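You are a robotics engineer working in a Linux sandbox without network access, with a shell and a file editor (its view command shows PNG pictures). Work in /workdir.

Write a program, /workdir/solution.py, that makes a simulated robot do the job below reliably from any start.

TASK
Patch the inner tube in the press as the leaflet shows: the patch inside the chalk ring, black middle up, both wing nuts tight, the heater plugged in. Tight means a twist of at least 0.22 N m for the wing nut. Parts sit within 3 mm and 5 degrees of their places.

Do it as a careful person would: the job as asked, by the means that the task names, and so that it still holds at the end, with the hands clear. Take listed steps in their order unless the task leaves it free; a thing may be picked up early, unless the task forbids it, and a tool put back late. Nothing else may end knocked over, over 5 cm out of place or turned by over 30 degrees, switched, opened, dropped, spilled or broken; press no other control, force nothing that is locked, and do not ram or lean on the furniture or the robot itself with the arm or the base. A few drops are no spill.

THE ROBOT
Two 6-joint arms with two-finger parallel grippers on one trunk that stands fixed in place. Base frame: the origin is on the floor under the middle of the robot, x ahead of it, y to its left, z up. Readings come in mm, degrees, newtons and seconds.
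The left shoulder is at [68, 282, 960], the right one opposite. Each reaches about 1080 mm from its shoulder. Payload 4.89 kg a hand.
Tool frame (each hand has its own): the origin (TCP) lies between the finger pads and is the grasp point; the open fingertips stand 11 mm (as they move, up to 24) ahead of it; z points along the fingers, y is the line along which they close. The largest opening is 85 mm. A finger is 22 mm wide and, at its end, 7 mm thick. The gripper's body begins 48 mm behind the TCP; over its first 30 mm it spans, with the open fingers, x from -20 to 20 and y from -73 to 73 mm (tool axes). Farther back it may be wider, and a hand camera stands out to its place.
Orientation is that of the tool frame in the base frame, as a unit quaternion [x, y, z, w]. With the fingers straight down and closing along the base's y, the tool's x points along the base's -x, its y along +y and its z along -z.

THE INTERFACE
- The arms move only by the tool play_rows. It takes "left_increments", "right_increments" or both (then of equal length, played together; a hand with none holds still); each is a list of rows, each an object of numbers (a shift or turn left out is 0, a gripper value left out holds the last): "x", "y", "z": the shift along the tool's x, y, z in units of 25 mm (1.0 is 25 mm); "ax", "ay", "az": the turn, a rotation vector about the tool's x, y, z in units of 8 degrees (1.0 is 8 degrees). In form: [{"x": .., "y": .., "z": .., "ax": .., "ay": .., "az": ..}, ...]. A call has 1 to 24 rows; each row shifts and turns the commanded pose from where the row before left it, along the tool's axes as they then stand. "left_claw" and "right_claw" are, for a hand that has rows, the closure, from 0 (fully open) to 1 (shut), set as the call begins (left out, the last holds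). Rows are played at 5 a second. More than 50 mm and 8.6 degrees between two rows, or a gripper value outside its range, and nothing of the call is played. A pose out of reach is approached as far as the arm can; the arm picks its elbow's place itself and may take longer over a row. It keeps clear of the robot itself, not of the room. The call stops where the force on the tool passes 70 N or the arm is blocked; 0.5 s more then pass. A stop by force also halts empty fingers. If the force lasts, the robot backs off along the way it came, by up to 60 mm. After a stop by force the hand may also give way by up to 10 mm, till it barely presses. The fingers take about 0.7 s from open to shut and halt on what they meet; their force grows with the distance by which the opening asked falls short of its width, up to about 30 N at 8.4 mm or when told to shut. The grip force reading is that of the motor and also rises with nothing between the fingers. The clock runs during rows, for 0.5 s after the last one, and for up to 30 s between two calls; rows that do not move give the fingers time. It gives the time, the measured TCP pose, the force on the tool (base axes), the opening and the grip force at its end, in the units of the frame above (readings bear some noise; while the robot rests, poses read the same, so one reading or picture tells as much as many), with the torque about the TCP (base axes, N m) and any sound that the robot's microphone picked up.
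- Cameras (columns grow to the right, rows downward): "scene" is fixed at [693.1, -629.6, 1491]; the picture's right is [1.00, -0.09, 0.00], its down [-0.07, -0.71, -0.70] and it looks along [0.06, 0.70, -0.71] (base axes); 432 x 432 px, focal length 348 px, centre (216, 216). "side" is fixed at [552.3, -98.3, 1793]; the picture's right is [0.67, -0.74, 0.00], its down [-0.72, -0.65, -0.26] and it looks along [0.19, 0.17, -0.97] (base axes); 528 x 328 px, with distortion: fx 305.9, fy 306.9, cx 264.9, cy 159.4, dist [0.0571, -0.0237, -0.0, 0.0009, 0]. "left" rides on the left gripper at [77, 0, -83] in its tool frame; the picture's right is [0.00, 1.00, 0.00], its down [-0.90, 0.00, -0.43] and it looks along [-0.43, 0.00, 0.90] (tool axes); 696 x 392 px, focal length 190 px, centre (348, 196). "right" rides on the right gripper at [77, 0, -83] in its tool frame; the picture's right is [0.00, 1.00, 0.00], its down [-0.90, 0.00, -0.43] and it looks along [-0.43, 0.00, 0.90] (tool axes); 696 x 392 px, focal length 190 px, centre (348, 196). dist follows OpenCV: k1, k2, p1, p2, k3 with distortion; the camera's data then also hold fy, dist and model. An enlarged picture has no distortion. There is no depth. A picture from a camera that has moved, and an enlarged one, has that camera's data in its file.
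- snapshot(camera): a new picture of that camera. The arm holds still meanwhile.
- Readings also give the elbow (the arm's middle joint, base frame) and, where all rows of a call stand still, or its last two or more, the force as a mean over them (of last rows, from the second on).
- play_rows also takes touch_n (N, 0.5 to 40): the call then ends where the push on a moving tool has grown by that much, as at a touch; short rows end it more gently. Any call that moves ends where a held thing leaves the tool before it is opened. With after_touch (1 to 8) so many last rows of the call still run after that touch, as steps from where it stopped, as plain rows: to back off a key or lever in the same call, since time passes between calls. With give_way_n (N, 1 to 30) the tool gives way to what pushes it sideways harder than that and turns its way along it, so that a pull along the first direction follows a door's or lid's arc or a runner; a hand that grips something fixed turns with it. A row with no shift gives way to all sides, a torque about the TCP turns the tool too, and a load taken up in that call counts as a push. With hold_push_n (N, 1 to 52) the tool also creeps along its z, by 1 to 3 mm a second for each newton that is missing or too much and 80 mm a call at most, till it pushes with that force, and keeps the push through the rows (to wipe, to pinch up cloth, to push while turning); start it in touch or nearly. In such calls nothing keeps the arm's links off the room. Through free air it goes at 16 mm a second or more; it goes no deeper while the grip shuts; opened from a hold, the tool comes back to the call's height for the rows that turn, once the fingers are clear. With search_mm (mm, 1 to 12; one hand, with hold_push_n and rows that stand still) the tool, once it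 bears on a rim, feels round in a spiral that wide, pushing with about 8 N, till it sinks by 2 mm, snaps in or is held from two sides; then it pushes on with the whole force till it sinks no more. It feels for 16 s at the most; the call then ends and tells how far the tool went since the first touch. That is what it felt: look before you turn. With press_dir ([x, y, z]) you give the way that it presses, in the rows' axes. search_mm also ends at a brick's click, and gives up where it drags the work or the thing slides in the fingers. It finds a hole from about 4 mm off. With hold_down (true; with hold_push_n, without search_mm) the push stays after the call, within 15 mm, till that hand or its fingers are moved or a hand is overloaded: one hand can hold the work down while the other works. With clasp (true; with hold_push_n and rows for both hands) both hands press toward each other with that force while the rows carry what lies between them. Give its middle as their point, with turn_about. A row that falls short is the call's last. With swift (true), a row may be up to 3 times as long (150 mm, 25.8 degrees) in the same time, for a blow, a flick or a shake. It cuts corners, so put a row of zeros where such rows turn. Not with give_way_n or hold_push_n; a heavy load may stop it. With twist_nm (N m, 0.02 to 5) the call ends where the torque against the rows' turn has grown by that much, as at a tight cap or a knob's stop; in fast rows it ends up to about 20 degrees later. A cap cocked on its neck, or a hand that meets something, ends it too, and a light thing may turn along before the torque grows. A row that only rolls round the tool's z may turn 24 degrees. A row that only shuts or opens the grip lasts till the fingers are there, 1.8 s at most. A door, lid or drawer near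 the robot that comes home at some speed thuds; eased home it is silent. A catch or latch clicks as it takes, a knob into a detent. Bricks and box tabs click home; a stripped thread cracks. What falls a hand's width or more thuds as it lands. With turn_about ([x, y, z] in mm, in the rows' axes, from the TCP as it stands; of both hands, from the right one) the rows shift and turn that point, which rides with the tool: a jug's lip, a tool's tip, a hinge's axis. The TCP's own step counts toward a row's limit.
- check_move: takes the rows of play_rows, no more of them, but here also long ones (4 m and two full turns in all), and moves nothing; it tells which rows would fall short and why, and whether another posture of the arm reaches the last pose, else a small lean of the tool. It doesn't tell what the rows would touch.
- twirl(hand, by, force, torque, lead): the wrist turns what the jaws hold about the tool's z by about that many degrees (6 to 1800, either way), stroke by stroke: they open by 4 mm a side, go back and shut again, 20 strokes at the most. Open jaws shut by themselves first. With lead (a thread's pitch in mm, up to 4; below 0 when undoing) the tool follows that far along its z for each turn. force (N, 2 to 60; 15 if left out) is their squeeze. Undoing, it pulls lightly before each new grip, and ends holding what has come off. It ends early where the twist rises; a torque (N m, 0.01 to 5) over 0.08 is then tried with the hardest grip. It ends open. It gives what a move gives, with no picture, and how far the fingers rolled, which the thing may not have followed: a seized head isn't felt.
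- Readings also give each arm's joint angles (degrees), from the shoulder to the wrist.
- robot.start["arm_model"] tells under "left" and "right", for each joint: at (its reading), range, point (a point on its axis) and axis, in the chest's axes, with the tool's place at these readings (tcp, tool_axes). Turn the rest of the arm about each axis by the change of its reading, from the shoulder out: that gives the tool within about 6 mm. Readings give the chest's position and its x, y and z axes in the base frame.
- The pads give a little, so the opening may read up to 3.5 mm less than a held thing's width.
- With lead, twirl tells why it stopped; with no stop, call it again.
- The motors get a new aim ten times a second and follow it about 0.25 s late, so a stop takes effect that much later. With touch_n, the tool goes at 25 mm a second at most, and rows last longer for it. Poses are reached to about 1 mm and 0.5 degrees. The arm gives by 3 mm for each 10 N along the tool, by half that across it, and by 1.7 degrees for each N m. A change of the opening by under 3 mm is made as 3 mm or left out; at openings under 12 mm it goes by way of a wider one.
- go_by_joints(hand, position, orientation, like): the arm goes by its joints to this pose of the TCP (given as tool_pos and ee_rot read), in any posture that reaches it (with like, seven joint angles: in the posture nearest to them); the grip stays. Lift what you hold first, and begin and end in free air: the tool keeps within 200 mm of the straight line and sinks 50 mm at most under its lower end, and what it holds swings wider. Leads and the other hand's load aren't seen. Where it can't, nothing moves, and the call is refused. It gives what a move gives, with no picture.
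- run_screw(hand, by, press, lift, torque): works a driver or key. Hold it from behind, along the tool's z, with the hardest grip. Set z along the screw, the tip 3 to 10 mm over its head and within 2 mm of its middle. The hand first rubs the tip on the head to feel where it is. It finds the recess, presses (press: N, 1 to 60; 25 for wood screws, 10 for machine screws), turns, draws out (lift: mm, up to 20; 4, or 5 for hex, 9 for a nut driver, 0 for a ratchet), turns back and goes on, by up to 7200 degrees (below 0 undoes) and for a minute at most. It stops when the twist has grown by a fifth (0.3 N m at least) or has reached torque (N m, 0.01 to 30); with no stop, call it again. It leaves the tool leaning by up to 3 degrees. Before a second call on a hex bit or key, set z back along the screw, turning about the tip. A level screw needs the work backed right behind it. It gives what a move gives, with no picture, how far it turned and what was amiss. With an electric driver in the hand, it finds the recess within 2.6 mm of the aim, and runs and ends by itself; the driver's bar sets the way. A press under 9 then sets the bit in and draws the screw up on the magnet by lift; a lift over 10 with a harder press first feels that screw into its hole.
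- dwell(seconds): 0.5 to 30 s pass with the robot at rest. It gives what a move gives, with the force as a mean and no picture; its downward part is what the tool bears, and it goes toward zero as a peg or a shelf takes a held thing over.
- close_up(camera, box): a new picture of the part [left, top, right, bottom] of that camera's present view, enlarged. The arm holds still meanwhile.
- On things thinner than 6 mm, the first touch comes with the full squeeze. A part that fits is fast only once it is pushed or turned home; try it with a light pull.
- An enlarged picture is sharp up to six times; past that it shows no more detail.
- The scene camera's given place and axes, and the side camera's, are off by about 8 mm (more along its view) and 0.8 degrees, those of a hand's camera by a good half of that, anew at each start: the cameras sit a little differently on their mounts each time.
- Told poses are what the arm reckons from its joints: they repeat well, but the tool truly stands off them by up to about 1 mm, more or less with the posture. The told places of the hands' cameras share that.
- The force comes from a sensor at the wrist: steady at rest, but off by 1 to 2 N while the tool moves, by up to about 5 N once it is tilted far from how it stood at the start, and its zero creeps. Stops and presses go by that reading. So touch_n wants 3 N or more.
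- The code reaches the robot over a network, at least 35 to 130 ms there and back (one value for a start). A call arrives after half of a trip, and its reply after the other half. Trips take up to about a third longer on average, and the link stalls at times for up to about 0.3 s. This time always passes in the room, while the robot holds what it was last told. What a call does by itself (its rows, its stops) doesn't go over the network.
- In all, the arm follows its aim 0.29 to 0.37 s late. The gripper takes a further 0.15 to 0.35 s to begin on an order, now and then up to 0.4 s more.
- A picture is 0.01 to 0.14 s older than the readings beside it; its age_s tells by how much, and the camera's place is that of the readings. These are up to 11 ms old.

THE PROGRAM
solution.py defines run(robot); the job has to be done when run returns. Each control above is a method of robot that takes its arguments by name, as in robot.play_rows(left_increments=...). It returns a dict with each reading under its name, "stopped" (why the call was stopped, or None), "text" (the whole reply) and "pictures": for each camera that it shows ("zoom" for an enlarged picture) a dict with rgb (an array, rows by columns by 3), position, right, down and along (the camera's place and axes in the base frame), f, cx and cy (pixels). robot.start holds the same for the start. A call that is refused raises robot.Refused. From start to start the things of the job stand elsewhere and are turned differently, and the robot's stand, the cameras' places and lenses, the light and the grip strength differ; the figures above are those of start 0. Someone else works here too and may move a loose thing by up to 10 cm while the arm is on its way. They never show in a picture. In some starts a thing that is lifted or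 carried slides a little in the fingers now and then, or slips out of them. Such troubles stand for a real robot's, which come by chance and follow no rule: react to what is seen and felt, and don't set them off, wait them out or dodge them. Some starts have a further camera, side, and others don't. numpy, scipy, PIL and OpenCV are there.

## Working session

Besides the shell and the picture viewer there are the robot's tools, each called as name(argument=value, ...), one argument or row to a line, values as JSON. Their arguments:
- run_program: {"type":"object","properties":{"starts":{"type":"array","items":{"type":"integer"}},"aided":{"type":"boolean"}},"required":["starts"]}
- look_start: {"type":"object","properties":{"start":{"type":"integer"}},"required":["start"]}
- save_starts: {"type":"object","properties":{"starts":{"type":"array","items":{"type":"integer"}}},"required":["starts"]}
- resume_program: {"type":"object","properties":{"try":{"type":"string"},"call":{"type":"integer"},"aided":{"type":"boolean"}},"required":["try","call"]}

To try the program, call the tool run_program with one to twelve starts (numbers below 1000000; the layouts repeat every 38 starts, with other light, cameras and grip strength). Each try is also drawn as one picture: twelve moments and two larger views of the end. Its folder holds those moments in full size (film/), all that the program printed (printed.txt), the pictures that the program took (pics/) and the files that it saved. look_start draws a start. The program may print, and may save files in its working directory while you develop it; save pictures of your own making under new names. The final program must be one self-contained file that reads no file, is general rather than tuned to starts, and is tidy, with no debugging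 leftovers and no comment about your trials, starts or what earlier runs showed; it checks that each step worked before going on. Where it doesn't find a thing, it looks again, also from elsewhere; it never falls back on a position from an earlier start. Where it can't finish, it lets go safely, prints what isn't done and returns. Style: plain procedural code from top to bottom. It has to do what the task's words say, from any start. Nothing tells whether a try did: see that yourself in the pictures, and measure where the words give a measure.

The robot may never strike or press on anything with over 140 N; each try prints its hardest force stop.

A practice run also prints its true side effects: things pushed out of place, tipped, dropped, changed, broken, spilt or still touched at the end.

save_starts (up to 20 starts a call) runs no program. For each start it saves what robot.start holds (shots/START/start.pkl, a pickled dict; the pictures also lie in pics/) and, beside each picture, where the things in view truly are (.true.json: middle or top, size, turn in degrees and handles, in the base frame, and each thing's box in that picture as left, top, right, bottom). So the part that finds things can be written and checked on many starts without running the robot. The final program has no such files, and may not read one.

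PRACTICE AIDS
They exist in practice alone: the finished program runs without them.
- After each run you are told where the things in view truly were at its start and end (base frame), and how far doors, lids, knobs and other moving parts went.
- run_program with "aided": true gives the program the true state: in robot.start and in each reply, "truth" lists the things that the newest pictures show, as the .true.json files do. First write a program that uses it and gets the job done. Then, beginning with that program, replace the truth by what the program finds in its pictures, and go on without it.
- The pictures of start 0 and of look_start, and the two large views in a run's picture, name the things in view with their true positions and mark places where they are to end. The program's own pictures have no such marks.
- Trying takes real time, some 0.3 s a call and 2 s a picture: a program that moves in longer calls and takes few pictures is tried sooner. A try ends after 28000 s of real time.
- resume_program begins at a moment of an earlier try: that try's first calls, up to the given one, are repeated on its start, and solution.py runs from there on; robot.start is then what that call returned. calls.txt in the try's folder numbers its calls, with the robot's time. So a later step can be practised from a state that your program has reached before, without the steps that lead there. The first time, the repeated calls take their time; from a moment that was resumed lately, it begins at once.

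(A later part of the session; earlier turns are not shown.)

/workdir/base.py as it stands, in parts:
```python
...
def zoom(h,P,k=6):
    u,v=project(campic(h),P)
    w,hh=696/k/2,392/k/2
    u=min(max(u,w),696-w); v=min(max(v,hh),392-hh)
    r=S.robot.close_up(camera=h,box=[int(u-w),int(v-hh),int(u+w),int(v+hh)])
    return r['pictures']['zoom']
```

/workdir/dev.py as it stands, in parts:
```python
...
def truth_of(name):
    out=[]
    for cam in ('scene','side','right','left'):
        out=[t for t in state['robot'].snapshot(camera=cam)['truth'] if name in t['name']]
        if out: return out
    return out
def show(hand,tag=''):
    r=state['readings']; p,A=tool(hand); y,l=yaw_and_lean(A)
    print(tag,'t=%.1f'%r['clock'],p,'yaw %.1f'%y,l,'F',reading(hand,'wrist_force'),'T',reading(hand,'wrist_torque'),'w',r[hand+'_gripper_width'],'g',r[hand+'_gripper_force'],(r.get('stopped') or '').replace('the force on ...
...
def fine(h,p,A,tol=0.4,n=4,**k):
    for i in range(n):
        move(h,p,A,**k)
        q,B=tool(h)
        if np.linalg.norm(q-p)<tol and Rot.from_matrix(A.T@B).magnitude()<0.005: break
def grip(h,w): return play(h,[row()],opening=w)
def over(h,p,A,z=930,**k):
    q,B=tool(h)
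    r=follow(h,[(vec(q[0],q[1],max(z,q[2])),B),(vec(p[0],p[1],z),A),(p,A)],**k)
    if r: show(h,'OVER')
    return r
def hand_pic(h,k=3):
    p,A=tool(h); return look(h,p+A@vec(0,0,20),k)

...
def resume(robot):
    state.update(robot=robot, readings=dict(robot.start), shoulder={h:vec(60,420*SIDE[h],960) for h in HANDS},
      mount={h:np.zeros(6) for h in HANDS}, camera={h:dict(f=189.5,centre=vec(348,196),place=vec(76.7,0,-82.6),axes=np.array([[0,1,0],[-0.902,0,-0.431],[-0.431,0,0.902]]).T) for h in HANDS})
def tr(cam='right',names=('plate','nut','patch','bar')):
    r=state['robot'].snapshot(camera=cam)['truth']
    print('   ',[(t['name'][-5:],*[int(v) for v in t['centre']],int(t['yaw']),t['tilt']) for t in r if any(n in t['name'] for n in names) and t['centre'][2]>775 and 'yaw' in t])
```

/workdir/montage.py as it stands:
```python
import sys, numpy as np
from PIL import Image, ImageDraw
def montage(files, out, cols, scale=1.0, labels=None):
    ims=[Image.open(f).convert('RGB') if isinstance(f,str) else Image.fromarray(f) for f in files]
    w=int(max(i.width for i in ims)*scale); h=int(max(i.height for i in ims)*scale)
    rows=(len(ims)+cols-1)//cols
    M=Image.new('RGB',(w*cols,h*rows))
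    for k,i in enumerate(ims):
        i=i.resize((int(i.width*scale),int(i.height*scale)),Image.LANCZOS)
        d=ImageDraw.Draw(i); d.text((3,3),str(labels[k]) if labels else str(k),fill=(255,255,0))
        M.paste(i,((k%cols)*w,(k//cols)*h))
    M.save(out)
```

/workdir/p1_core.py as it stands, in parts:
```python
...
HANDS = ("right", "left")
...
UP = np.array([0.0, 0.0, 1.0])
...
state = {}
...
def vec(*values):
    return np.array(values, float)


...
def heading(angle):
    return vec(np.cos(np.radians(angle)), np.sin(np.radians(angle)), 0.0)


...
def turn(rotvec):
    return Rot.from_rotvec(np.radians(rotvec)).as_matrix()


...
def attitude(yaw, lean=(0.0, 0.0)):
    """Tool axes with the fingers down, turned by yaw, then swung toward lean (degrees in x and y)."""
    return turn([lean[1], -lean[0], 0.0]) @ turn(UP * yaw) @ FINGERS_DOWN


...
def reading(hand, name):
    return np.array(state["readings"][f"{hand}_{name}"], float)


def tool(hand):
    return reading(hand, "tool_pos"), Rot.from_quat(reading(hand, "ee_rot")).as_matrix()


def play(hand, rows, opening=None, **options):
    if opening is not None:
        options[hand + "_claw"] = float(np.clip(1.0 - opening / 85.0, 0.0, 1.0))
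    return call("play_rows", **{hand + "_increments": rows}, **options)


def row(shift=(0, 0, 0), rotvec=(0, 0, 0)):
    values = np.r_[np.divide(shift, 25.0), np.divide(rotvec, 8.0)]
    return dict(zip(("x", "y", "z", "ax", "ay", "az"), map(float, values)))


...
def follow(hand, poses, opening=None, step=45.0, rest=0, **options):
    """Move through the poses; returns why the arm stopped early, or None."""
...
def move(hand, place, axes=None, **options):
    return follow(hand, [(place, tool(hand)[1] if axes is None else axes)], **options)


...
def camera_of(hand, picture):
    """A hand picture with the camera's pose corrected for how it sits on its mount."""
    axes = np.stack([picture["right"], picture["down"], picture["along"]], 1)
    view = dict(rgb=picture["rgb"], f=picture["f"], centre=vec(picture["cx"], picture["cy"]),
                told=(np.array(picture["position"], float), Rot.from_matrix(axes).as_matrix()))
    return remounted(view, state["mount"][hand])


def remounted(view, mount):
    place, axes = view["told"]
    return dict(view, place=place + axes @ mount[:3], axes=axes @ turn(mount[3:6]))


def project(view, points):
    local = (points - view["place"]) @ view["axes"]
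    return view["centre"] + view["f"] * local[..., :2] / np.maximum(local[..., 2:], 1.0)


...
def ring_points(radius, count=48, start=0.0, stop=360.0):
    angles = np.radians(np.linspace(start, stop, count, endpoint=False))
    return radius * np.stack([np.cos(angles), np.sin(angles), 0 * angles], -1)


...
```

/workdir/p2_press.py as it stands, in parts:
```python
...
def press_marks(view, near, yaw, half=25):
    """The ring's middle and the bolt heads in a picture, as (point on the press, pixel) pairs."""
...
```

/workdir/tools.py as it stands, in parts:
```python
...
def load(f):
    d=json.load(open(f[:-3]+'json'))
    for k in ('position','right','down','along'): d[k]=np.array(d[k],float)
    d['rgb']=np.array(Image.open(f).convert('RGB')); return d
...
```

```bash
cd /workdir
tail -2 runs/015_start28/calls.txt
cat > exp.py <<'EOF'

def run(robot):
    resume(robot)
    h='right'
    S=(636,35)
    over(h,vec(*S,875),attitude(37),z=900,opening=50); fine(h,vec(*S,852.3),attitude(37))
    grip(h,0); show(h,'grip')
    r=play(h,[row((0,0,0.017),(0,0,5))]*24,twist_nm=0.3); show(h,'tight'); print(r['text'][:300])
    play(h,[row()]*3); show(h,'rest')
    grip(h,50); move(h,tool(h)[0]+UP*60); tr()
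    a=50.; last=None
    for i in range(4):
        n=truth_of('heater plug')[0]; c=np.array(n['centre'],float); e=heading(n['yaw'])
        if last is not None and np.linalg.norm(c-last)<1: break
        last=c
        A=attitude(n['yaw']-180,a*e[:2])
        p=c-13*e+16.3*UP
        over(h,p+UP*40,A,opening=36)
        show(h,'over')
    hand_pic(h,3)
    fine(h,p+UP*8,A)
    move(h,p,A,touch_n=4,step=3); show(h,'down')
    grip(h,0); show(h,'grip')
    hand_pic(h,3)
    q,B=tool(h); off=B.T@(c-q)
    move(h,q+UP*100); show(h,'lift')
    A2=attitude(0,(90-a,0))
    goal=vec(690,35,835+25)-A2@off
    follow(h,[(goal+UP*60,A2)],rest=2); show(h,'carry')
    print(truth_of('heater plug'))
    hand_pic(h,2)
    fine(h,goal+UP*6,A2); show(h,'above')
    print(truth_of('heater plug'))
    hand_pic(h,3)
EOF
cat p1_core.py p2_press.py dev.py exp.py > solution.py
```

```text
195 344.6 s play_rows
196 344.6 s snapshot
```

resume_program(
  try="015_start28",
  call=196,
  aided=true,
)

```text
start 28: the program ran to its end; ended at 378 s after 28 calls; force stops 0; side effects: tp plug is still touched; picture: runs/016_start28/film.png
truly, at the start (base frame, mm): rubber patch middle [538.0, 110.0, 761.0], turned -87.0 degrees; round mould plate middle [587.0, -30.0, 744.0], turned -20.0 degrees; heater block middle [567.0, 292.0, 762.0], turned -45.0 degrees; clamp bar middle [703.0, -272.0, 745.0], turned 19.0 degrees; wing nut middle [618.0, -151.0, 750.0], turned 5.0 degrees; wing nut middle [639.0, -101.0, 750.0], turned -95.0 degrees; heater plug middle [833.0, -61.0, 749.0], turned 84.0 degrees; blue plug middle [676.0, 538.0, 746.0], turned -90.0 degrees; patch rest middle [538.0, 110.0, 750.0], turned -87.0 degrees; blue plug middle [676.0, 584.0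, 746.0], turned -90.0 degrees; blue lead middle [579.0, 561.0, 743.0]; orange plug middle [676.0, 636.0, 746.0], turned -90.0 degrees
truly, at the end (base frame, mm): round mould plate middle [691.0, 35.0, 787.0], turned -20.0 degrees; heater block middle [691.0, 35.0, 813.0], turned -90.0 degrees; clamp bar middle [690.0, 36.0, 822.0], turned 90.0 degrees; wing nut middle [636.0, 35.0, 837.0], turned 31.0 degrees; wing nut middle [744.0, 35.0, 837.0], turned -147.0 degrees; heater plug middle [689.0, 35.0, 865.0], turned 0.0 degrees; heater lead middle [814.0, 13.0, 848.0]; patch rest middle [538.0, 110.0, 750.0], turned -87.0 degrees; punctured inner tube middle [903.0, 35.0, 760.0]; blue lead middle [579.0, 561.0, 743.0]; leaflet middle [1044.0, 35.0, 1033.0], turned -90.0 degrees; blue plug middle [676.0, 538.0, 746.0], turned -90.0 degrees; orange lead middle [579.0, 659.0, 743.0]; blue plug middle [676.0, 584.0, 746.0], turned -90.0 degrees; orange plug middle [676.0, 636.0, 746.0], turned -90.0 degrees
grip t=350.0 [636.   35.  852.2] yaw 37.0 [-0.22 -0.07] F [-0.2 -1.3  2.2] T [0.   0.05 0.02] w 16.8 g 31.4 
tight t=353.5 [635.8  35.  852.1] yaw 2.5 [-0.11 -0.12] F [-1.2 -0.9  1.2] T [ 0.06 -0.02 -0.12] w 16.8 g 31.7 stopped in row 9 (right hand): the torque grew by the amount asked
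clock: 353.5
left_tool_pos: [480.5, 449.7, 1080.2]
left_ee_rot: [0.0, 1.0, -0.001, 0.001]
left_wrist_force: [-0.7, 0.6, 0.5]
left_wrist_torque: [-0.07, -0.1, 0.01]
left_gripper_width: 85.1
left_gripper_force: 0.1
left_joint angles: [-22.6, -12.1, 0.0, 109.9, 97.9, 89.9, -22.6]
left_elbow: [-20.0, 37
rest t=354.8 [635.8  35.  852. ] yaw 2.9 [-0.11 -0.  ] F [0.7 0.3 0.1] T [ 0.04 -0.02 -0.03] w 16.8 g 31.7 
    [('plate', 691, 35, 787, -20, 0), ('p bar', 690, 36, 822, 90, 0), ('g nut', 636, 35, 837, 31, 0), ('g nut', 744, 35, 837, -147, 0)]
over t=363.1 [831.6 -73.4 805.7] yaw -96.1 [ 5.07 49.74] F [-0.3  1.3 -0.9] T [ 0.05 -0.06 -0.03] w 36.5 g 0.1 
down t=366.3 [830.9 -73.4 765.2] yaw -96.1 [ 5.07 49.74] F [-0.5  0.9 -0.5] T [ 0.04 -0.08 -0.06] w 36.5 g 0.0 
grip t=367.6 [831.  -73.5 765.4] yaw -95.8 [ 5.47 49.91] F [0.  1.1 0.4] T [-0.02 -0.08 -0.05] w 17.9 g 31.4 
lift t=368.9 [831.2 -73.4 865.2] yaw -95.8 [ 5.47 49.91] F [-0.1  1.  -1.2] T [ 0.09 -0.04  0.  ] w 17.9 g 31.8 
carry t=374.0 [673.8  35.6 932.1] yaw 0.2 [39.88 -0.15] F [ 1.1 -0.3 -1.7] T [0.05 0.08 0.01] w 17.9 g 31.7 
[{'name': 'heater plug', 'centre': [690.0, 35.0, 919.0], 'size': [18.0, 18.0, 50.0], 'yaw': 0.0, 'tilt': 1, 'foot_top_z': [894.0, 944.0]}]
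above t=377.9 [673.1  35.  878.5] yaw 0.1 [39.88 -0.19] F [ 0.4 -0.9 -1.3] T [ 0.11 -0.01  0.05] w 17.9 g 31.7 
[{'name': 'heater plug', 'centre': [689.0, 35.0, 865.0], 'size': [18.0, 18.0, 50.0], 'yaw': 0.0, 'tilt': 1, 'foot_top_z': [840.0, 891.0]}]
```

```bash
cd /workdir && ls runs/016_start28/pics | grep png | tail -12; python3 -c "
from montage import montage; import glob
f=sorted(glob.glob('runs/016_start28/pics/*zoom.png'))[-4:]
montage(f,'m1.png',2)"; tail -3 runs/016_start28/calls.txt
```

```text
240_right.png
250_right.png
251_scene.png
253_scene.png
254_zoom.png
259_zoom.png
262_scene.png
263_zoom.png
268_scene.png
269_zoom.png
222 377.9 s play_rows
223 377.9 s snapshot
224 378.0 s close_up
```

View /workdir/m1.png

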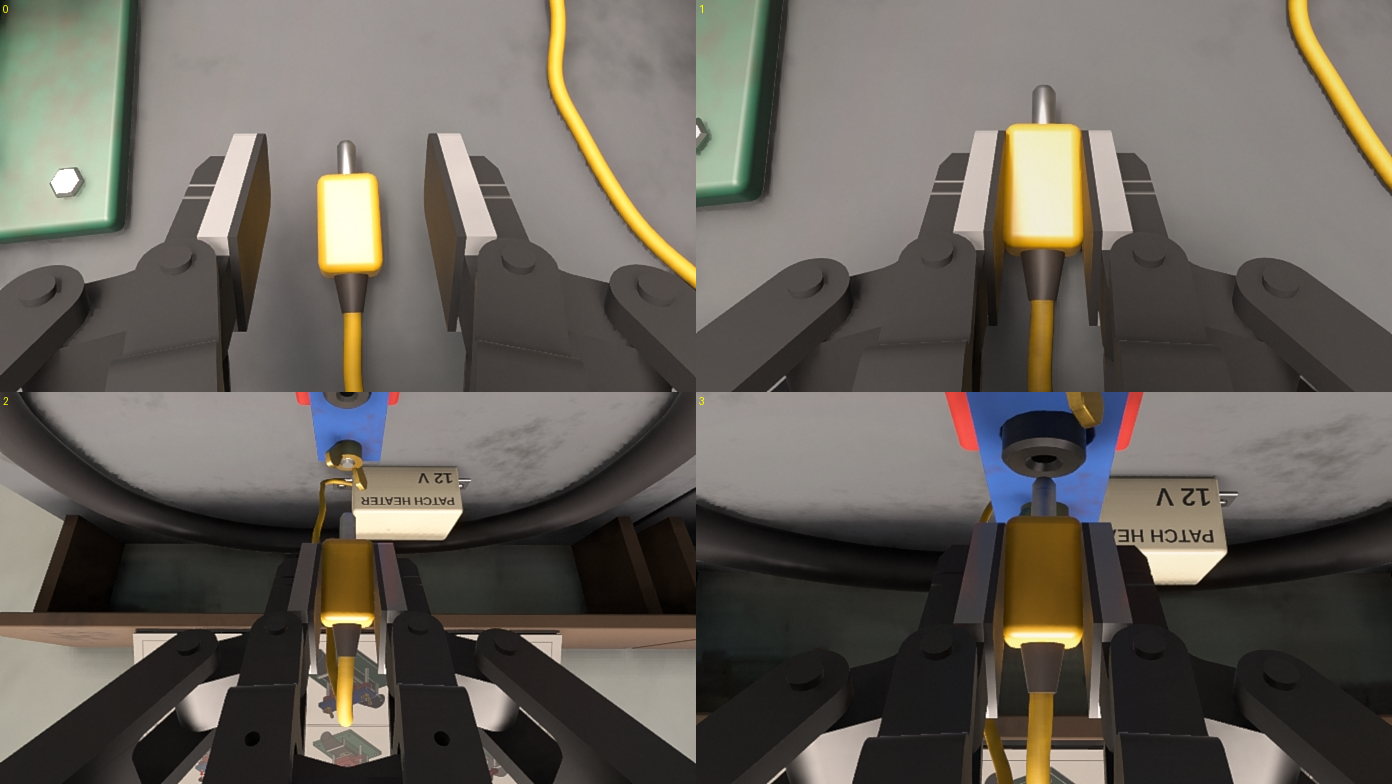

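```bash
cd /workdir && cat > exp.py <<'EOF'

def run(robot):
    resume(robot)
    h='right'
    p,A=tool(h)
    move(h,p+vec(0.7,0,-12),A,touch_n=4,step=1.5); show(h,'touch')
    for k in range(22):
        A=tool(h)[1]
        r=play(h,[row(A.T@(-UP*1.0))]+[row()]*2); show(h,'step')
        if 'sound' in r: print(r['sound'])
        if reading(h,'wrist_force')[2]>46 or r['stopped']: break
    print(truth_of('heater plug'))
    hand_pic(h,3)
    for k in range(12):
        A=tool(h)[1]
        r=play(h,[row(A.T@(UP*1.0))]+[row()]*2); show(h,'up')
        if reading(h,'wrist_force')[2]<-4 or r['stopped']: break
    grip(h,45)
    p,A=tool(h)
    move(h,p-A[:,2]*60); show(h,'away')
    hand_pic(h,2)
    print(truth_of('heater plug'))
EOF
cat p1_core.py p2_press.py dev.py exp.py > solution.py
```

```text
(no output)
```

resume_program(
  try="016_start28",
  call=224,
  aided=true,
)

```text
start 28: the program ran to its end; ended at 428 s after 41 calls; force stops 0; side effects: none; picture: runs/017_start28/film.png
truly, at the start (base frame, mm): rubber patch middle [538.0, 110.0, 761.0], turned -87.0 degrees; round mould plate middle [587.0, -30.0, 744.0], turned -20.0 degrees; heater block middle [567.0, 292.0, 762.0], turned -45.0 degrees; clamp bar middle [703.0, -272.0, 745.0], turned 19.0 degrees; wing nut middle [618.0, -151.0, 750.0], turned 5.0 degrees; wing nut middle [639.0, -101.0, 750.0], turned -95.0 degrees; heater plug middle [833.0, -61.0, 749.0], turned 84.0 degrees; blue plug middle [676.0, 538.0, 746.0], turned -90.0 degrees; patch rest middle [538.0, 110.0, 750.0], turned -87.0 degrees; blue plug middle [676.0, 584.0, 746.0], turned -90.0 degrees; blue lead middle [579.0, 561.0, 743.0]; orange plug middle [676.0, 636.0, 746.0], turned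 -90.0 degrees
truly, at the end (base frame, mm): round mould plate middle [691.0, 35.0, 787.0], turned -20.0 degrees; heater block middle [691.0, 35.0, 813.0], turned -90.0 degrees; clamp bar middle [690.0, 36.0, 822.0], turned 90.0 degrees; wing nut middle [636.0, 35.0, 837.0], turned 31.0 degrees; wing nut middle [744.0, 35.0, 837.0], turned -147.0 degrees; heater plug middle [804.0, -63.0, 753.0], turned -45.0 degrees; patch rest middle [538.0, 110.0, 750.0], turned -87.0 degrees; punctured inner tube middle [903.0, 35.0, 760.0]; heater lead middle [872.0, -90.0, 748.0]; blue lead middle [579.0, 561.0, 743.0]; blue plug middle [676.0, 538.0, 746.0], turned -90.0 degrees; leaflet middle [1044.0, 35.0, 1033.0], turned -90.0 degrees; orange lead middle [579.0, 659.0, 743.0]; blue plug middle [676.0, 584.0, 746.0], turned -90.0 degrees; orange plug middle [676.0, 636.0, 746.0], turned -90.0 degrees

step t=401.4 [675.1  34.8 871.9] yaw -0.4 [41.37 -0.02] F [ 3.5 -1.8 26.9] T [-0.03 -0.43  0.01] w 17.9 g 32.1 
step t=402.7 [675.4  34.8 871.6] yaw -0.4 [41.37 -0.02] F [ 2.  -1.9 28.6] T [-0.04 -0.43 -0.01] w 17.9 g 31.6 
step t=404.0 [675.7  34.8 871.3] yaw -0.5 [41.47  0.06] F [ 1.2 -2.8 30.4] T [-0.02 -0.41  0.  ] w 17.9 g 31.6 
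step t=405.2 [676.   34.9 870.8] yaw -0.5 [41.58  0.06] F [ 1.3 -2.6 32.3] T [-0.03 -0.38  0.01] w 17.9 g 32.1 
step t=406.5 [676.3  34.8 870.4] yaw -0.5 [41.69  0.17] F [ 2.8 -1.2 32.3] T [ 0.   -0.51  0.02] w 17.9 g 31.6 
step t=407.8 [676.7  34.9 869.7] yaw -0.6 [41.84  0.01] F [ 3.2 -3.8 34. ] T [-0.07 -0.48 -0.02] w 17.9 g 31.6 
step t=409.1 [677.   34.8 869. ] yaw -0.6 [41.94  0.01] F [ 3.8 -3.3 35.3] T [-0.03 -0.57  0.02] w 17.9 g 31.8 
[{'name': 'heater plug', 'centre': [694.0, 35.0, 859.0], 'size': [18.0, 18.0, 50.0], 'yaw': -1.0, 'tilt': 22, 'foot_top_z': [832.0, 885.0]}]
up t=410.5 [677.3  34.7 868.6] yaw -0.6 [41.94  0.01] F [ 4.8 -2.6 33.6] T [-0.05 -0.46 -0.02] w 17.9 g 31.5 
up t=411.8 [677.5  34.8 868.3] yaw -0.6 [41.73  0.01] F [ 8.3 -1.6 26.7] T [ 0.04 -0.54  0.02] w 17.9 g 32.0 
up t=413.1 [677.7  34.8 868.1] yaw -0.5 [41.58  0.17] F [ 5.6 -2.1 27.7] T [ 0.02 -0.44  0.02] w 17.9 g 31.6 
up t=414.4 [677.9  34.8 868. ] yaw -0.5 [41.47  0.06] F [ 6.8 -1.7 24.3] T [ 0.05 -0.51  0.03] w 17.9 g 32.2 
up t=415.7 [678.   34.8 867.9] yaw -0.5 [41.47  0.06] F [10.2 -0.5 20.4] T [ 0.04 -0.51  0.01] w 17.9 g 31.4 
up t=417.0 [677.9  34.8 867.8] yaw -0.5 [41.37  0.06] F [ 6.6 -1.1 21.8] T [ 0.08 -0.47  0.05] w 17.9 g 31.5 
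up t=418.3 [677.7  34.8 867.8] yaw -0.5 [41.33  0.06] F [ 9.6 -0.1 17.6] T [ 0.05 -0.49  0.01] w 17.9 g 31.6 
up t=419.6 [676.2  35.  867.3] yaw -0.4 [40.75 -0.13] F [ 3.8 -1.3 17.2] T [ 0.02 -0.22  0.  ] w 17.9 g 31.5 
up t=420.8 [675.3  34.6 867.4] yaw -0.2 [40.71  0.03] F [ 0.5  0.2 17.2] T [ 0.02 -0.17 -0.02] w 17.9 g 32.0 
up t=422.1 [674.9  34.6 867.2] yaw -0.4 [40.39 -0.13] F [ 2.  -0.2 12.1] T [ 0.06 -0.18  0.01] w 17.9 g 32.1 
up t=423.4 [673.6  34.8 866. ] yaw -0.2 [39.88 -0.2 ] F [-7.1 -1.9 12.6] T [-0.06 -0.06 -0.05] w 17.9 g 32.2 
up t=424.7 [672.9  34.3 864.4] yaw -0.1 [39.62 -0.16] F [-2.9 -0.5  2.4] T [ 0.03  0.09 -0.01] w 17.9 g 31.6 
away t=428.0 [635.4  34.4 909.1] yaw -0.1 [39.99  0.07] F [ 0.4  0.  -1.1] T [ 0.04 -0.02  0.01] w 44.8 g 0.1 
[{'name': 'heater plug', 'centre': [804.0, -63.0, 753.0], 'size': [18.0, 18.0, 50.0], 'yaw': -45.0, 'tilt': 81, 'foot_top_z': [738.0, 768.0]}]
```

```bash
cd /workdir && cat runs/017_start28/printed.txt | head -22 | cut -c1-130;  python3 -c "
from montage import montage; import glob
f=sorted(glob.glob('runs/017_start28/pics/*zoom.png'))[-2:]
montage(f,'m1.png',2)"
```

```text
touch t=379.8 [673.1  34.6 874. ] yaw 0.1 [39.88 -0.19] F [-0.6 -0.2  0.4] T [ 0.01 -0.01 -0.02] w 17.9 g 31.7 stopped in row 7 (r
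step t=382.0 [673.4  35.1 873.9] yaw 0.1 [39.99 -0.19] F [-2.4 -0.8  4.7] T [0.04 0.   0.  ] w 17.9 g 31.8 
step t=383.3 [673.6  34.8 873.6] yaw 0.0 [39.99 -0.12] F [-3.  -0.2  7.4] T [0.05 0.05 0.01] w 17.9 g 31.4 
step t=384.6 [673.3  34.9 873.6] yaw 0.0 [40.24 -0.23] F [-3.2 -1.3  9.9] T [ 0.   -0.05  0.  ] w 17.9 g 32.0 
step t=385.9 [673.5  34.8 873.6] yaw 0.0 [40.24 -0.23] F [-6.3 -1.5 12.2] T [ 0.04 -0.01  0.03] w 17.9 g 31.6 
step t=387.2 [673.4  34.7 873.6] yaw 0.0 [40.24 -0.23] F [-4.3 -0.7 12. ] T [-0.03  0.11 -0.03] w 17.9 g 31.5 
step t=388.5 [673.3  34.6 873.6] yaw 0.0 [40.24 -0.23] F [-7.8 -1.6 16.1] T [-0.04 -0.01 -0.03] w 17.9 g 32.0 
step t=389.8 [673.3  34.6 873.5] yaw -0.2 [40.24 -0.09] F [-5.7 -2.  16.3] T [-0.06  0.02 -0.03] w 17.9 g 32.2 
step t=391.1 [673.4  34.6 873.4] yaw -0.2 [40.35 -0.09] F [ 0.  -0.2 13.3] T [ 0.01 -0.13  0.  ] w 17.9 g 32.2 
step t=392.4 [673.5  34.8 873.3] yaw -0.4 [40.49 -0.25] F [-7.7 -4.2 21.6] T [-0.14 -0.12 -0.04] w 17.9 g 31.4 
step t=393.6 [673.7  34.8 873.1] yaw -0.4 [40.49 -0.25] F [-5.9 -3.5 20.6] T [-0.11 -0.14 -0.03] w 17.9 g 31.7 
step t=394.9 [673.8  34.7 873.2] yaw -0.4 [40.6  -0.13] F [ 0.6 -0.9 16.8] T [ 0.   -0.17  0.01] w 17.9 g 31.5 
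step t=396.2 [673.8  34.8 873. ] yaw -0.4 [40.86 -0.13] F [-1.5 -2.7 22.1] T [ 0.   -0.28  0.04] w 17.9 g 31.6 
step t=397.5 [674.   34.9 872.8] yaw -0.4 [40.96 -0.13] F [ 3.4 -2.2 20.5] T [ 0.01 -0.34  0.04] w 17.9 g 32.3 
step t=398.8 [674.6  35.  872.5] yaw -0.5 [41.11 -0.18] F [ 1.4 -2.6 24.4] T [-0.07 -0.29 -0.02] w 17.9 g 31.8 
step t=400.1 [674.9  35.  872.2] yaw -0.5 [41.22 -0.18] F [-0.2 -3.1 26.8] T [-0.04 -0.34  0.01] w 17.9 g 32.2 
step t=401.4 [675.1  34.8 871.9] yaw -0.4 [41.37 -0.02] F [ 3.5 -1.8 26.9] T [-0.03 -0.43  0.01] w 17.9 g 32.1 
step t=402.7 [675.4  34.8 871.6] yaw -0.4 [41.37 -0.02] F [ 2.  -1.9 28.6] T [-0.04 -0.43 -0.01] w 17.9 g 31.6 
step t=404.0 [675.7  34.8 871.3] yaw -0.5 [41.47  0.06] F [ 1.2 -2.8 30.4] T [-0.02 -0.41  0.  ] w 17.9 g 31.6 
step t=405.2 [676.   34.9 870.8] yaw -0.5 [41.58  0.06] F [ 1.3 -2.6 32.3] T [-0.03 -0.38  0.01] w 17.9 g 32.1 
step t=406.5 [676.3  34.8 870.4] yaw -0.5 [41.69  0.17] F [ 2.8 -1.2 32.3] T [ 0.   -0.51  0.02] w 17.9 g 31.6 
step t=407.8 [676.7  34.9 869.7] yaw -0.6 [41.84  0.01] F [ 3.2 -3.8 34. ] T [-0.07 -0.48 -0.02] w 17.9 g 31.6 
```

View /workdir/m1.png

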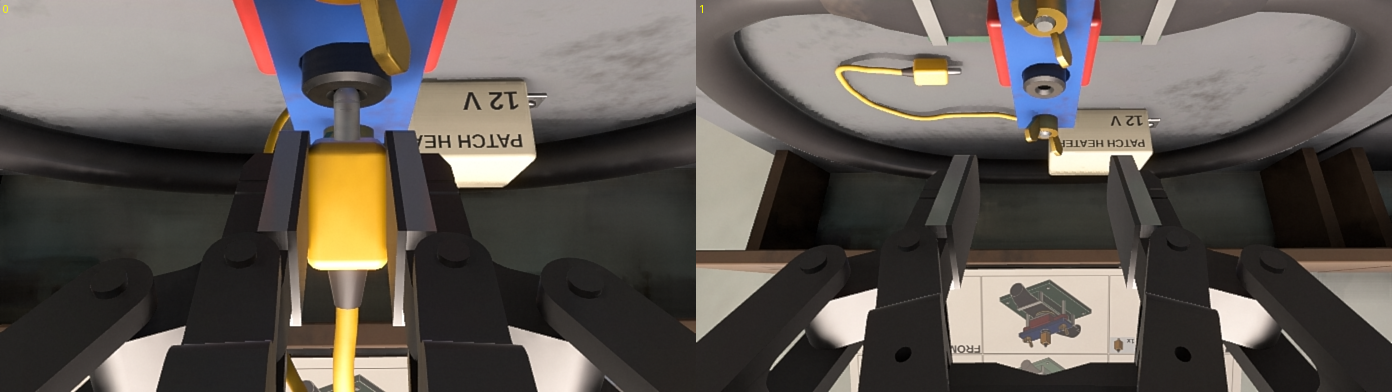

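```bash
cd /workdir && cat > exp.py <<'EOF'

def note(r): print('   ',[l for l in r['text'].split('\n') if not l.startswith(('left_','right_','clock','chest'))])
def run(robot):
    resume(robot)
    h='right'
    p,A=tool(h)
    move(h,p+vec(0.0,0,-12),A,touch_n=3,step=1.5); show(h,'touch')
    A=tool(h)[1]
    r=play(h,[row()]*4,hold_push_n=10,search_mm=4,press_dir=list(A.T@-UP)); show(h,'search'); note(r)
    print(truth_of('heater plug'))
    hand_pic(h,3)
    for f in (15,20,25,30,35):
        A=tool(h)[1]
        r=play(h,[row()]*8,hold_push_n=f,press_dir=list(A.T@-UP)); show(h,'push %d'%f); note(r)
    print(truth_of('heater plug'))
    hand_pic(h,3)
EOF
cat p1_core.py p2_press.py dev.py exp.py > solution.py
```

```text
(no output)
```

resume_program(
  try="016_start28",
  call=224,
  aided=true,
)

```text
start 28: the program ran to its end; ended at 403 s after 11 calls; force stops 0; side effects: tp plug is still touched; picture: runs/018_start28/film.png
truly, at the start (base frame, mm): rubber patch middle [538.0, 110.0, 761.0], turned -87.0 degrees; round mould plate middle [587.0, -30.0, 744.0], turned -20.0 degrees; heater block middle [567.0, 292.0, 762.0], turned -45.0 degrees; clamp bar middle [703.0, -272.0, 745.0], turned 19.0 degrees; wing nut middle [618.0, -151.0, 750.0], turned 5.0 degrees; wing nut middle [639.0, -101.0, 750.0], turned -95.0 degrees; heater plug middle [833.0, -61.0, 749.0], turned 84.0 degrees; blue plug middle [676.0, 538.0, 746.0], turned -90.0 degrees; patch rest middle [538.0, 110.0, 750.0], turned -87.0 degrees; blue plug middle [676.0, 584.0, 746.0], turned -90.0 degrees; blue lead middle [579.0, 561.0, 743.0]; orange plug middle [676.0, 636.0, 746.0], turned -90.0 degrees
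truly, at the end (base frame, mm): round mould plate middle [691.0, 35.0, 787.0], turned -20.0 degrees; heater block middle [691.0, 35.0, 813.0], turned -90.0 degrees; clamp bar middle [690.0, 36.0, 822.0], turned 90.0 degrees; wing nut middle [636.0, 35.0, 837.0], turned 31.0 degrees; wing nut middle [744.0, 35.0, 837.0], turned -147.0 degrees; heater plug middle [682.0, 33.0, 851.0], turned -1.0 degrees; heater lead middle [816.0, 8.0, 842.0]; patch rest middle [538.0, 110.0, 750.0], turned -87.0 degrees; punctured inner tube middle [903.0, 35.0, 760.0]; blue lead middle [579.0, 561.0, 743.0]; leaflet middle [1044.0, 35.0, 1033.0], turned -90.0 degrees; blue plug middle [676.0, 538.0, 746.0], turned -90.0 degrees; orange lead middle [579.0, 659.0, 743.0]; blue plug middle [676.0, 584.0, 746.0], turned -90.0 degrees; orange plug middle [676.0, 636.0, 746.0], turned -90.0 degrees
touch t=379.9 [673.1  34.7 873.9] yaw 0.1 [39.88 -0.19] F [ 0.7 -0.1 -0.4] T [ 0.04  0.09 -0.01] w 17.9 g 31.4 stopped in row 7 (right hand): touch
search t=391.8 [664.9  33.2 865.5] yaw -0.1 [39.52 -0.28] F [-0.3  0.   0.4] T [ 0.04 -0.05  0.  ] w 17.9 g 31.5 stopped in row 4 (right hand): it sank and bears again, or is held from two sides
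    ["right joints allow a turn about the tool's z of: [140.0, -200.0]", 'the right tool went since the first touch: [-7.8, -1.3, -8.4]', 'stopped in row 4 (right hand): it sank and bears again, or is held from two sides; the commanded pose is now the measured one']
[{'name': 'heater plug', 'centre': [681.0, 33.0, 852.0], 'size': [18.0, 18.0, 50.0], 'yaw': 0.0, 'tilt': 14, 'foot_top_z': [825.0, 878.0]}]
push 15 t=394.2 [664.7  33.3 865.4] yaw -0.2 [40.24 -0.2 ] F [-0.2 -0.9 13.5] T [ 0.02 -0.23 -0.02] w 17.9 g 31.8 
    ["right joints allow a turn about the tool's z of: [140.0, -200.0]"]
push 20 t=396.5 [664.5  33.5 865.3] yaw -0.4 [40.49 -0.25] F [-2.2 -2.3 20. ] T [-0.06 -0.25 -0.08] w 17.9 g 31.7 
    ["right joints allow a turn about the tool's z of: [140.0, -200.0]"]
push 25 t=398.8 [664.5  33.6 865.1] yaw -0.2 [40.86  0.03] F [-4.6 -1.9 26.5] T [ 0.01 -0.21 -0.03] w 17.9 g 31.7 
    ["right joints allow a turn about the tool's z of: [140.0, -200.0]"]
push 30 t=401.1 [664.6  33.7 864.6] yaw -0.2 [40.96  0.03] F [-4.  -1.9 29.6] T [ 0.03 -0.35  0.  ] w 17.9 g 31.8 
    ["right joints allow a turn about the tool's z of: [140.0, -200.0]"]
push 35 t=403.4 [665.   33.8 864. ] yaw -0.4 [41.22  0.1 ] F [-2.4 -2.2 32.9] T [ 0.03 -0.4  -0.02] w 17.9 g 31.9 
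    ["right joints allow a turn about the tool's z of: [140.0, -200.0]"]
[{'name': 'heater plug', 'centre': [682.0, 33.0, 851.0], 'size': [18.0, 18.0, 50.0], 'yaw': -1.0, 'tilt': 15, 'foot_top_z': [825.0, 878.0]}]
```

```bash
cd /workdir && python3 -c "
from montage import montage; import glob
f=sorted(glob.glob('runs/018_start28/pics/*zoom.png'))[-2:]
montage(f,'m1.png',2)"
```

```text
(no output)
```

View /workdir/m1.png

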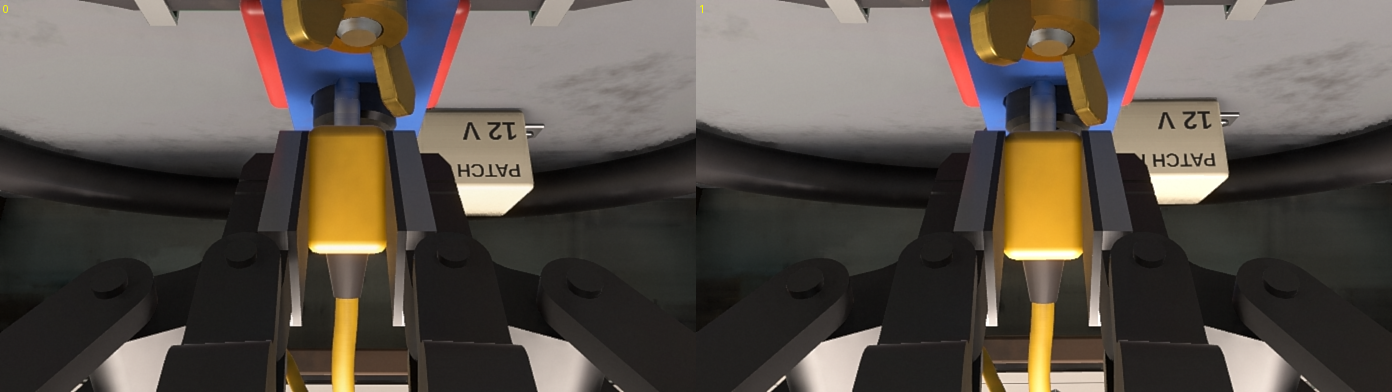

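```bash
cd /workdir && cat > exp.py <<'EOF'

def note(r): print('   ',[l for l in r['text'].split('\n') if not l.startswith(('left_','right_','clock','chest'))])
def run(robot):
    resume(robot)
    h='right'
    p,A=tool(h)
    for dx,dy in [(1,0),(1.7,0),(2.4,0),(3.1,0),(4,0),(2,1),(2,2),(2,-1),(2,-2)]:
        q=vec(673+dx,35+dy,877)
        fine(h,q,A,tol=0.3)
        move(h,q-UP*12,A,touch_n=3,step=1.0); show(h,'touch %.1f %.1f'%(dx,dy))
        if dx==2.4: hand_pic(h,4); print(truth_of('heater plug'))
        B=tool(h)[1]; play(h,[row(B.T@UP*(877-tool(h)[0][2]))])
    print(truth_of('heater plug'))
    hand_pic(h,4)
EOF
cat p1_core.py p2_press.py dev.py exp.py > solution.py
```

```text
(no output)
```

resume_program(
  try="016_start28",
  call=224,
  aided=true,
)

```text
start 28: the program ran to its end; ended at 437 s after 58 calls; force stops 0; side effects: tp plug is still touched; picture: runs/019_start28/film.png
truly, at the start (base frame, mm): rubber patch middle [538.0, 110.0, 761.0], turned -87.0 degrees; round mould plate middle [587.0, -30.0, 744.0], turned -20.0 degrees; heater block middle [567.0, 292.0, 762.0], turned -45.0 degrees; clamp bar middle [703.0, -272.0, 745.0], turned 19.0 degrees; wing nut middle [618.0, -151.0, 750.0], turned 5.0 degrees; wing nut middle [639.0, -101.0, 750.0], turned -95.0 degrees; heater plug middle [833.0, -61.0, 749.0], turned 84.0 degrees; blue plug middle [676.0, 538.0, 746.0], turned -90.0 degrees; patch rest middle [538.0, 110.0, 750.0], turned -87.0 degrees; blue plug middle [676.0, 584.0, 746.0], turned -90.0 degrees; blue lead middle [579.0, 561.0, 743.0]; orange plug middle [676.0, 636.0, 746.0], turned -90.0 degrees
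truly, at the end (base frame, mm): round mould plate middle [691.0, 35.0, 787.0], turned -20.0 degrees; heater block middle [691.0, 35.0, 813.0], turned -90.0 degrees; clamp bar middle [690.0, 35.0, 822.0], turned 90.0 degrees; wing nut middle [636.0, 35.0, 837.0], turned 31.0 degrees; wing nut middle [744.0, 35.0, 837.0], turned -147.0 degrees; heater plug middle [692.0, 33.0, 863.0], turned 0.0 degrees; heater lead middle [820.0, 12.0, 848.0]; patch rest middle [538.0, 110.0, 750.0], turned -87.0 degrees; punctured inner tube middle [903.0, 35.0, 760.0]; blue lead middle [579.0, 561.0, 743.0]; leaflet middle [1044.0, 35.0, 1033.0], turned -90.0 degrees; blue plug middle [676.0, 538.0, 746.0], turned -90.0 degrees; orange lead middle [579.0, 659.0, 743.0]; blue plug middle [676.0, 584.0, 746.0], turned -90.0 degrees; orange plug middle [676.0, 636.0, 746.0], turned -90.0 degrees
touch 1.0 0.0 t=383.7 [673.3  35.  873.8] yaw -0.1 [40.24 -0.28] F [ 0.3 -0.3 -1.3] T [ 0.06 -0.04  0.  ] w 17.9 g 31.8 stopped in row 8 (right hand): touch
touch 1.7 0.0 t=389.9 [674.5  34.8 873.7] yaw 0.5 [39.62 -0.07] F [ 0.   0.1 -1.1] T [ 0.01 -0.03 -0.03] w 17.9 g 31.6 stopped in row 6 (right hand): touch
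touch 2.4 0.0 t=396.5 [675.6  34.9 872.8] yaw -0.2 [40.13 -0.2 ] F [ 0.1 -0.2 -0.1] T [0.04 0.04 0.  ] w 17.9 g 31.7 stopped in row 8 (right hand): touch
[{'name': 'heater plug', 'centre': [693.0, 35.0, 858.0], 'size': [18.0, 18.0, 50.0], 'yaw': 0.0, 'tilt': 10, 'foot_top_z': [832.0, 885.0]}]
touch 3.1 0.0 t=403.2 [677.7  35.  871.2] yaw -0.2 [40.13 -0.32] F [ 0.8 -0.8 -0.6] T [ 0.06 -0.09  0.03] w 17.9 g 32.5 stopped in row 8 (right hand): touch
touch 4.0 0.0 t=409.6 [677.7  34.7 872.1] yaw 0.0 [40.24 -0.12] F [ 2.6  1.2 -0.6] T [ 0.05 -0.11 -0.01] w 17.9 g 31.6 stopped in row 7 (right hand): touch
touch 2.0 1.0 t=416.4 [675.6  35.5 872.4] yaw 0.1 [40.13 -0.19] F [ 0.9 -0.3 -0.9] T [ 0.02 -0.08  0.  ] w 17.9 g 31.9 stopped in row 9 (right hand): touch
touch 2.0 2.0 t=423.0 [676.3  36.4 872.4] yaw 0.1 [39.99 -0.19] F [-0.7 -0.5 -0.5] T [ 0.02 -0.1   0.  ] w 17.9 g 32.2 stopped in row 8 (right hand): touch
touch 2.0 -1.0 t=429.5 [675.4  34.3 872.5] yaw 0.1 [40.13 -0.19] F [ 1.6 -0.3  0.1] T [ 0.13 -0.19  0.07] w 17.9 g 31.3 stopped in row 8 (right hand): touch
touch 2.0 -2.0 t=435.8 [674.6  33.1 873.8] yaw 0.1 [39.99 -0.19] F [-3.  -0.9  2.3] T [ 0.03 -0.14  0.02] w 17.9 g 31.3 stopped in row 6 (right hand): touch
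[{'name': 'heater plug', 'centre': [692.0, 33.0, 863.0], 'size': [18.0, 18.0, 50.0], 'yaw': 0.0, 'tilt': 9, 'foot_top_z': [837.0, 889.0]}]
```

```bash
cd /workdir && python3 -c "
from montage import montage; import glob
f=sorted(glob.glob('runs/019_start28/pics/*zoom.png'))[-2:]
montage(f,'m1.png',2)"
```

```text
(no output)
```

View /workdir/m1.png

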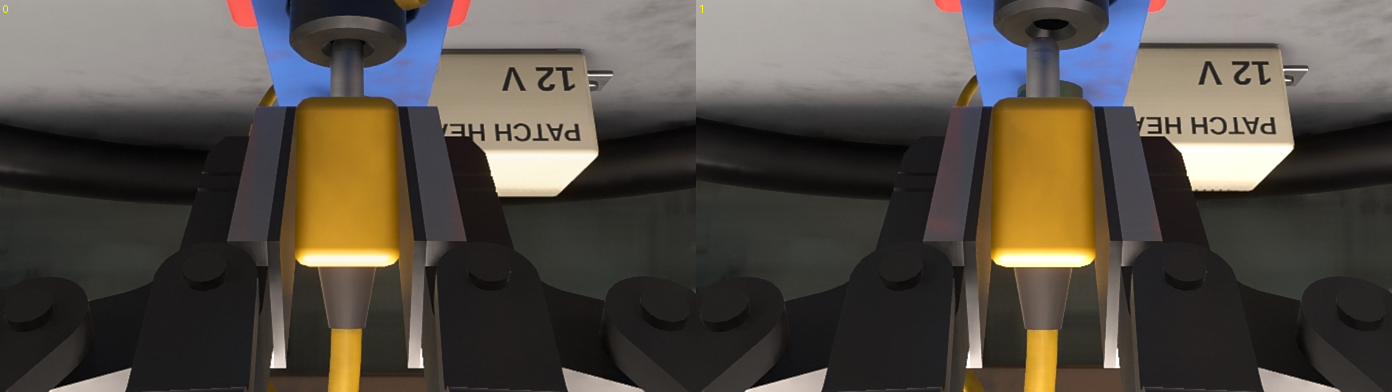

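```bash
cd /workdir && cat t_cal2.py | head -50; grep -h calib runs/*/printed.txt; ls runs/006_start28 runs/006_start28/pics | head -50 | tr '\n' ' '
```

```text
from tools import *
exec(open('p1_core.py').read()+open('p2_press.py').read())
np.set_printoptions(precision=2,suppress=True,linewidth=200)
state['mount']={h:np.zeros(6) for h in HANDS}
obs=[];ims=[]
for f in sorted(glob.glob('runs/007_start4/pics/*zoom.png')):
    p=load(f); v=camera_of('right',p)
    m=press_marks(v,vec(690,35,780),0,40); obs.append((v,m))
    im=p['rgb'].copy()
    for a,b in m: cv2.circle(im,tuple(int(c*16-8) for c in b),24,(255,0,0),-1,shift=4)
    ims.append(im)
def res(x):
    return np.concatenate([(project(remounted(v,x[:6]),x[6:9]+np.array([a for a,b in m])@turn(UP*x[9]).T)-[b for a,b in m]).ravel() for v,m in obs])
s=least_squares(res,np.r_[np.zeros(6),690,35,777,0],loss='cauchy',f_scale=0.5)
print(s.x); print(s.fun.reshape(5,-1))
montage(ims,'m1.png',3,0.95)
right calib [5, 5, 5, 5, 5] [  4.76  -0.23 -13.5   -0.28  -0.72   0.27 690.09  34.99 775.44   0.08] 2.56
runs/006_start28: calls.txt film film.png pics printed.txt solution.py v00.json v00.png v01.json v01.png v02.json v02.png v03.json v03.png v04.json v04.png v05.json v05.png v06.json v06.png v07.json v07.png v08.json v08.png v09.json v09.png v10.json v10.png v11.json v11.png v12.json v12.png v13.json v13.png  runs/006_start28/pics: 000_left.json 000_left.png 000_right.json 000_right.png 000_scene.json 000_scene.png 000_side.json 000_side.png 002_right.json 002_right.png 003_scene.json 003_scene.png 006_zoom.json 
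```

```bash
cd /workdir && cat > t_cal3.py <<'EOF'
from tools import *
exec(open('p1_core.py').read()+open('p2_press.py').read())
np.set_printoptions(precision=2,suppress=True,linewidth=200)
state['mount']={h:np.zeros(6) for h in HANDS}
obs=[]
for f in sorted(glob.glob('runs/006_start28/v*.png')):
    p=load(f); v=camera_of('right',p)
    m=press_marks(v,vec(690,35,780),0,40)
    if len(m)>=3: obs.append((v,m))
def res(x):
    return np.concatenate([(project(remounted(v,x[:6]),x[6:9]+np.array([a for a,b in m])@turn(UP*x[9]).T)-[b for a,b in m]).ravel() for v,m in obs])
s=least_squares(res,np.r_[np.zeros(6),690,35,777,0],loss='cauchy',f_scale=0.5)
print(len(obs),s.x,np.median(abs(s.fun)))
state['mount']['right']=s.x[:6]
ims=[]
for f in ['runs/016_start28/pics/269_zoom.png']+sorted(glob.glob('runs/019_start28/pics/*zoom.png'))[-2:]:
    p=load(f); v=camera_of('right',p); im=cv2.resize(p['rgb'],None,fx=3,fy=3,interpolation=cv2.INTER_CUBIC)
    im=(255*(im/255.)**0.6).astype(np.uint8)
    for r in (3,4.5,11):
        for q in project(v,vec(690.6,35,835)+ring_points(r,24)): cv2.circle(im,tuple(int(c*3) for c in q),1,(255,0,0),-1)
    ims.append(np.ascontiguousarray(im[:500,750:1350]))
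montage(ims,'m1.png',3,0.8)
EOF
python3 t_cal3.py
```

```text
13 [ -0.08   4.07  -3.79   0.31   0.01   0.07 690.07  35.17 779.77  -0.07] 0.3440407986733476
```

View /workdir/m1.png

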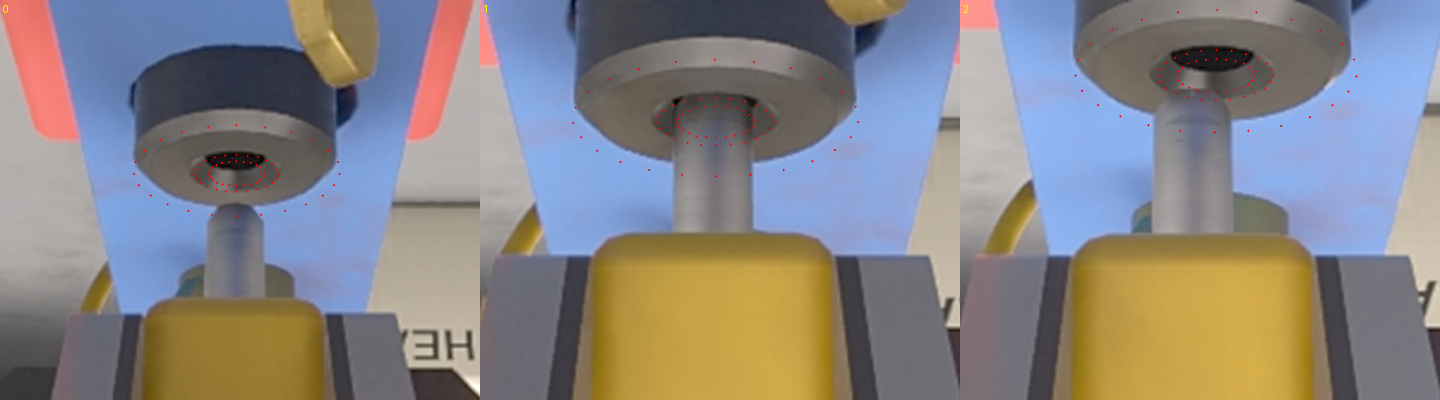

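```bash
cd /workdir && cat > exp.py <<'EOF'

def note(r): print('   ',[l for l in r['text'].split('\n') if not l.startswith(('left_','right_','clock','chest'))])
def plug():
    t=truth_of('heater plug')[0]; print('   plug',t['centre'],t['yaw'],t['tilt'],t['foot_top_z']); return t
def run(robot):
    resume(robot)
    h='right'
    show(h,'start'); plug(); hand_pic(h,4)
    robot.dwell(seconds=10); plug()
    p,A=tool(h)
    q=vec(674.7,35,877)
    fine(h,q,A,tol=0.3); plug()
    move(h,q-UP*12,A,touch_n=3,step=0.5); show(h,'touch'); plug(); hand_pic(h,4)
EOF
cat p1_core.py p2_press.py dev.py exp.py > solution.py
```

```text
(no output)
```

resume_program(
  try="016_start28",
  call=224,
  aided=true,
)

```text
start 28: the program ran to its end; ended at 395 s after 12 calls; force stops 0; side effects: tp plug is still touched; picture: runs/020_start28/film.png
truly, at the start (base frame, mm): rubber patch middle [538.0, 110.0, 761.0], turned -87.0 degrees; round mould plate middle [587.0, -30.0, 744.0], turned -20.0 degrees; heater block middle [567.0, 292.0, 762.0], turned -45.0 degrees; clamp bar middle [703.0, -272.0, 745.0], turned 19.0 degrees; wing nut middle [618.0, -151.0, 750.0], turned 5.0 degrees; wing nut middle [639.0, -101.0, 750.0], turned -95.0 degrees; heater plug middle [833.0, -61.0, 749.0], turned 84.0 degrees; blue plug middle [676.0, 538.0, 746.0], turned -90.0 degrees; patch rest middle [538.0, 110.0, 750.0], turned -87.0 degrees; blue plug middle [676.0, 584.0, 746.0], turned -90.0 degrees; blue lead middle [579.0, 561.0, 743.0]; orange plug middle [676.0, 636.0, 746.0], turned -90.0 degrees
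truly, at the end (base frame, mm): round mould plate middle [691.0, 35.0, 787.0], turned -20.0 degrees; heater block middle [691.0, 35.0, 813.0], turned -90.0 degrees; clamp bar middle [690.0, 36.0, 822.0], turned 90.0 degrees; wing nut middle [636.0, 35.0, 837.0], turned 31.0 degrees; wing nut middle [744.0, 35.0, 837.0], turned -147.0 degrees; heater plug middle [691.0, 34.0, 859.0], turned 0.0 degrees; heater lead middle [820.0, 11.0, 847.0]; patch rest middle [538.0, 110.0, 750.0], turned -87.0 degrees; punctured inner tube middle [903.0, 35.0, 760.0]; blue lead middle [579.0, 561.0, 743.0]; leaflet middle [1044.0, 35.0, 1033.0], turned -90.0 degrees; blue plug middle [676.0, 538.0, 746.0], turned -90.0 degrees; orange lead middle [579.0, 659.0, 743.0]; blue plug middle [676.0, 584.0, 746.0], turned -90.0 degrees; orange plug middle [676.0, 636.0, 746.0], turned -90.0 degrees
start t=378.0 [673.1  34.5 878.8] yaw 0.1 [39.99 -0.19] F [ 0.4 -0.2 -0.8] T [ 0.04  0.04 -0.01] w 17.9 g 31.8 
   plug [690.0, 34.0, 864.0] 0.0 10 [838.0, 891.0]
   plug [690.0, 34.0, 864.0] 0.0 10 [838.0, 891.0]
   plug [691.0, 35.0, 863.0] 0.0 10 [837.0, 889.0]
touch t=395.1 [674.4  34.7 873.5] yaw 0.1 [39.88 -0.19] F [-1.3 -0.6  0.3] T [ 0.06 -0.08  0.02] w 17.9 g 31.3 stopped in row 10 (right hand): touch
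   plug [691.0, 34.0, 859.0] 0.0 10 [833.0, 886.0]
```

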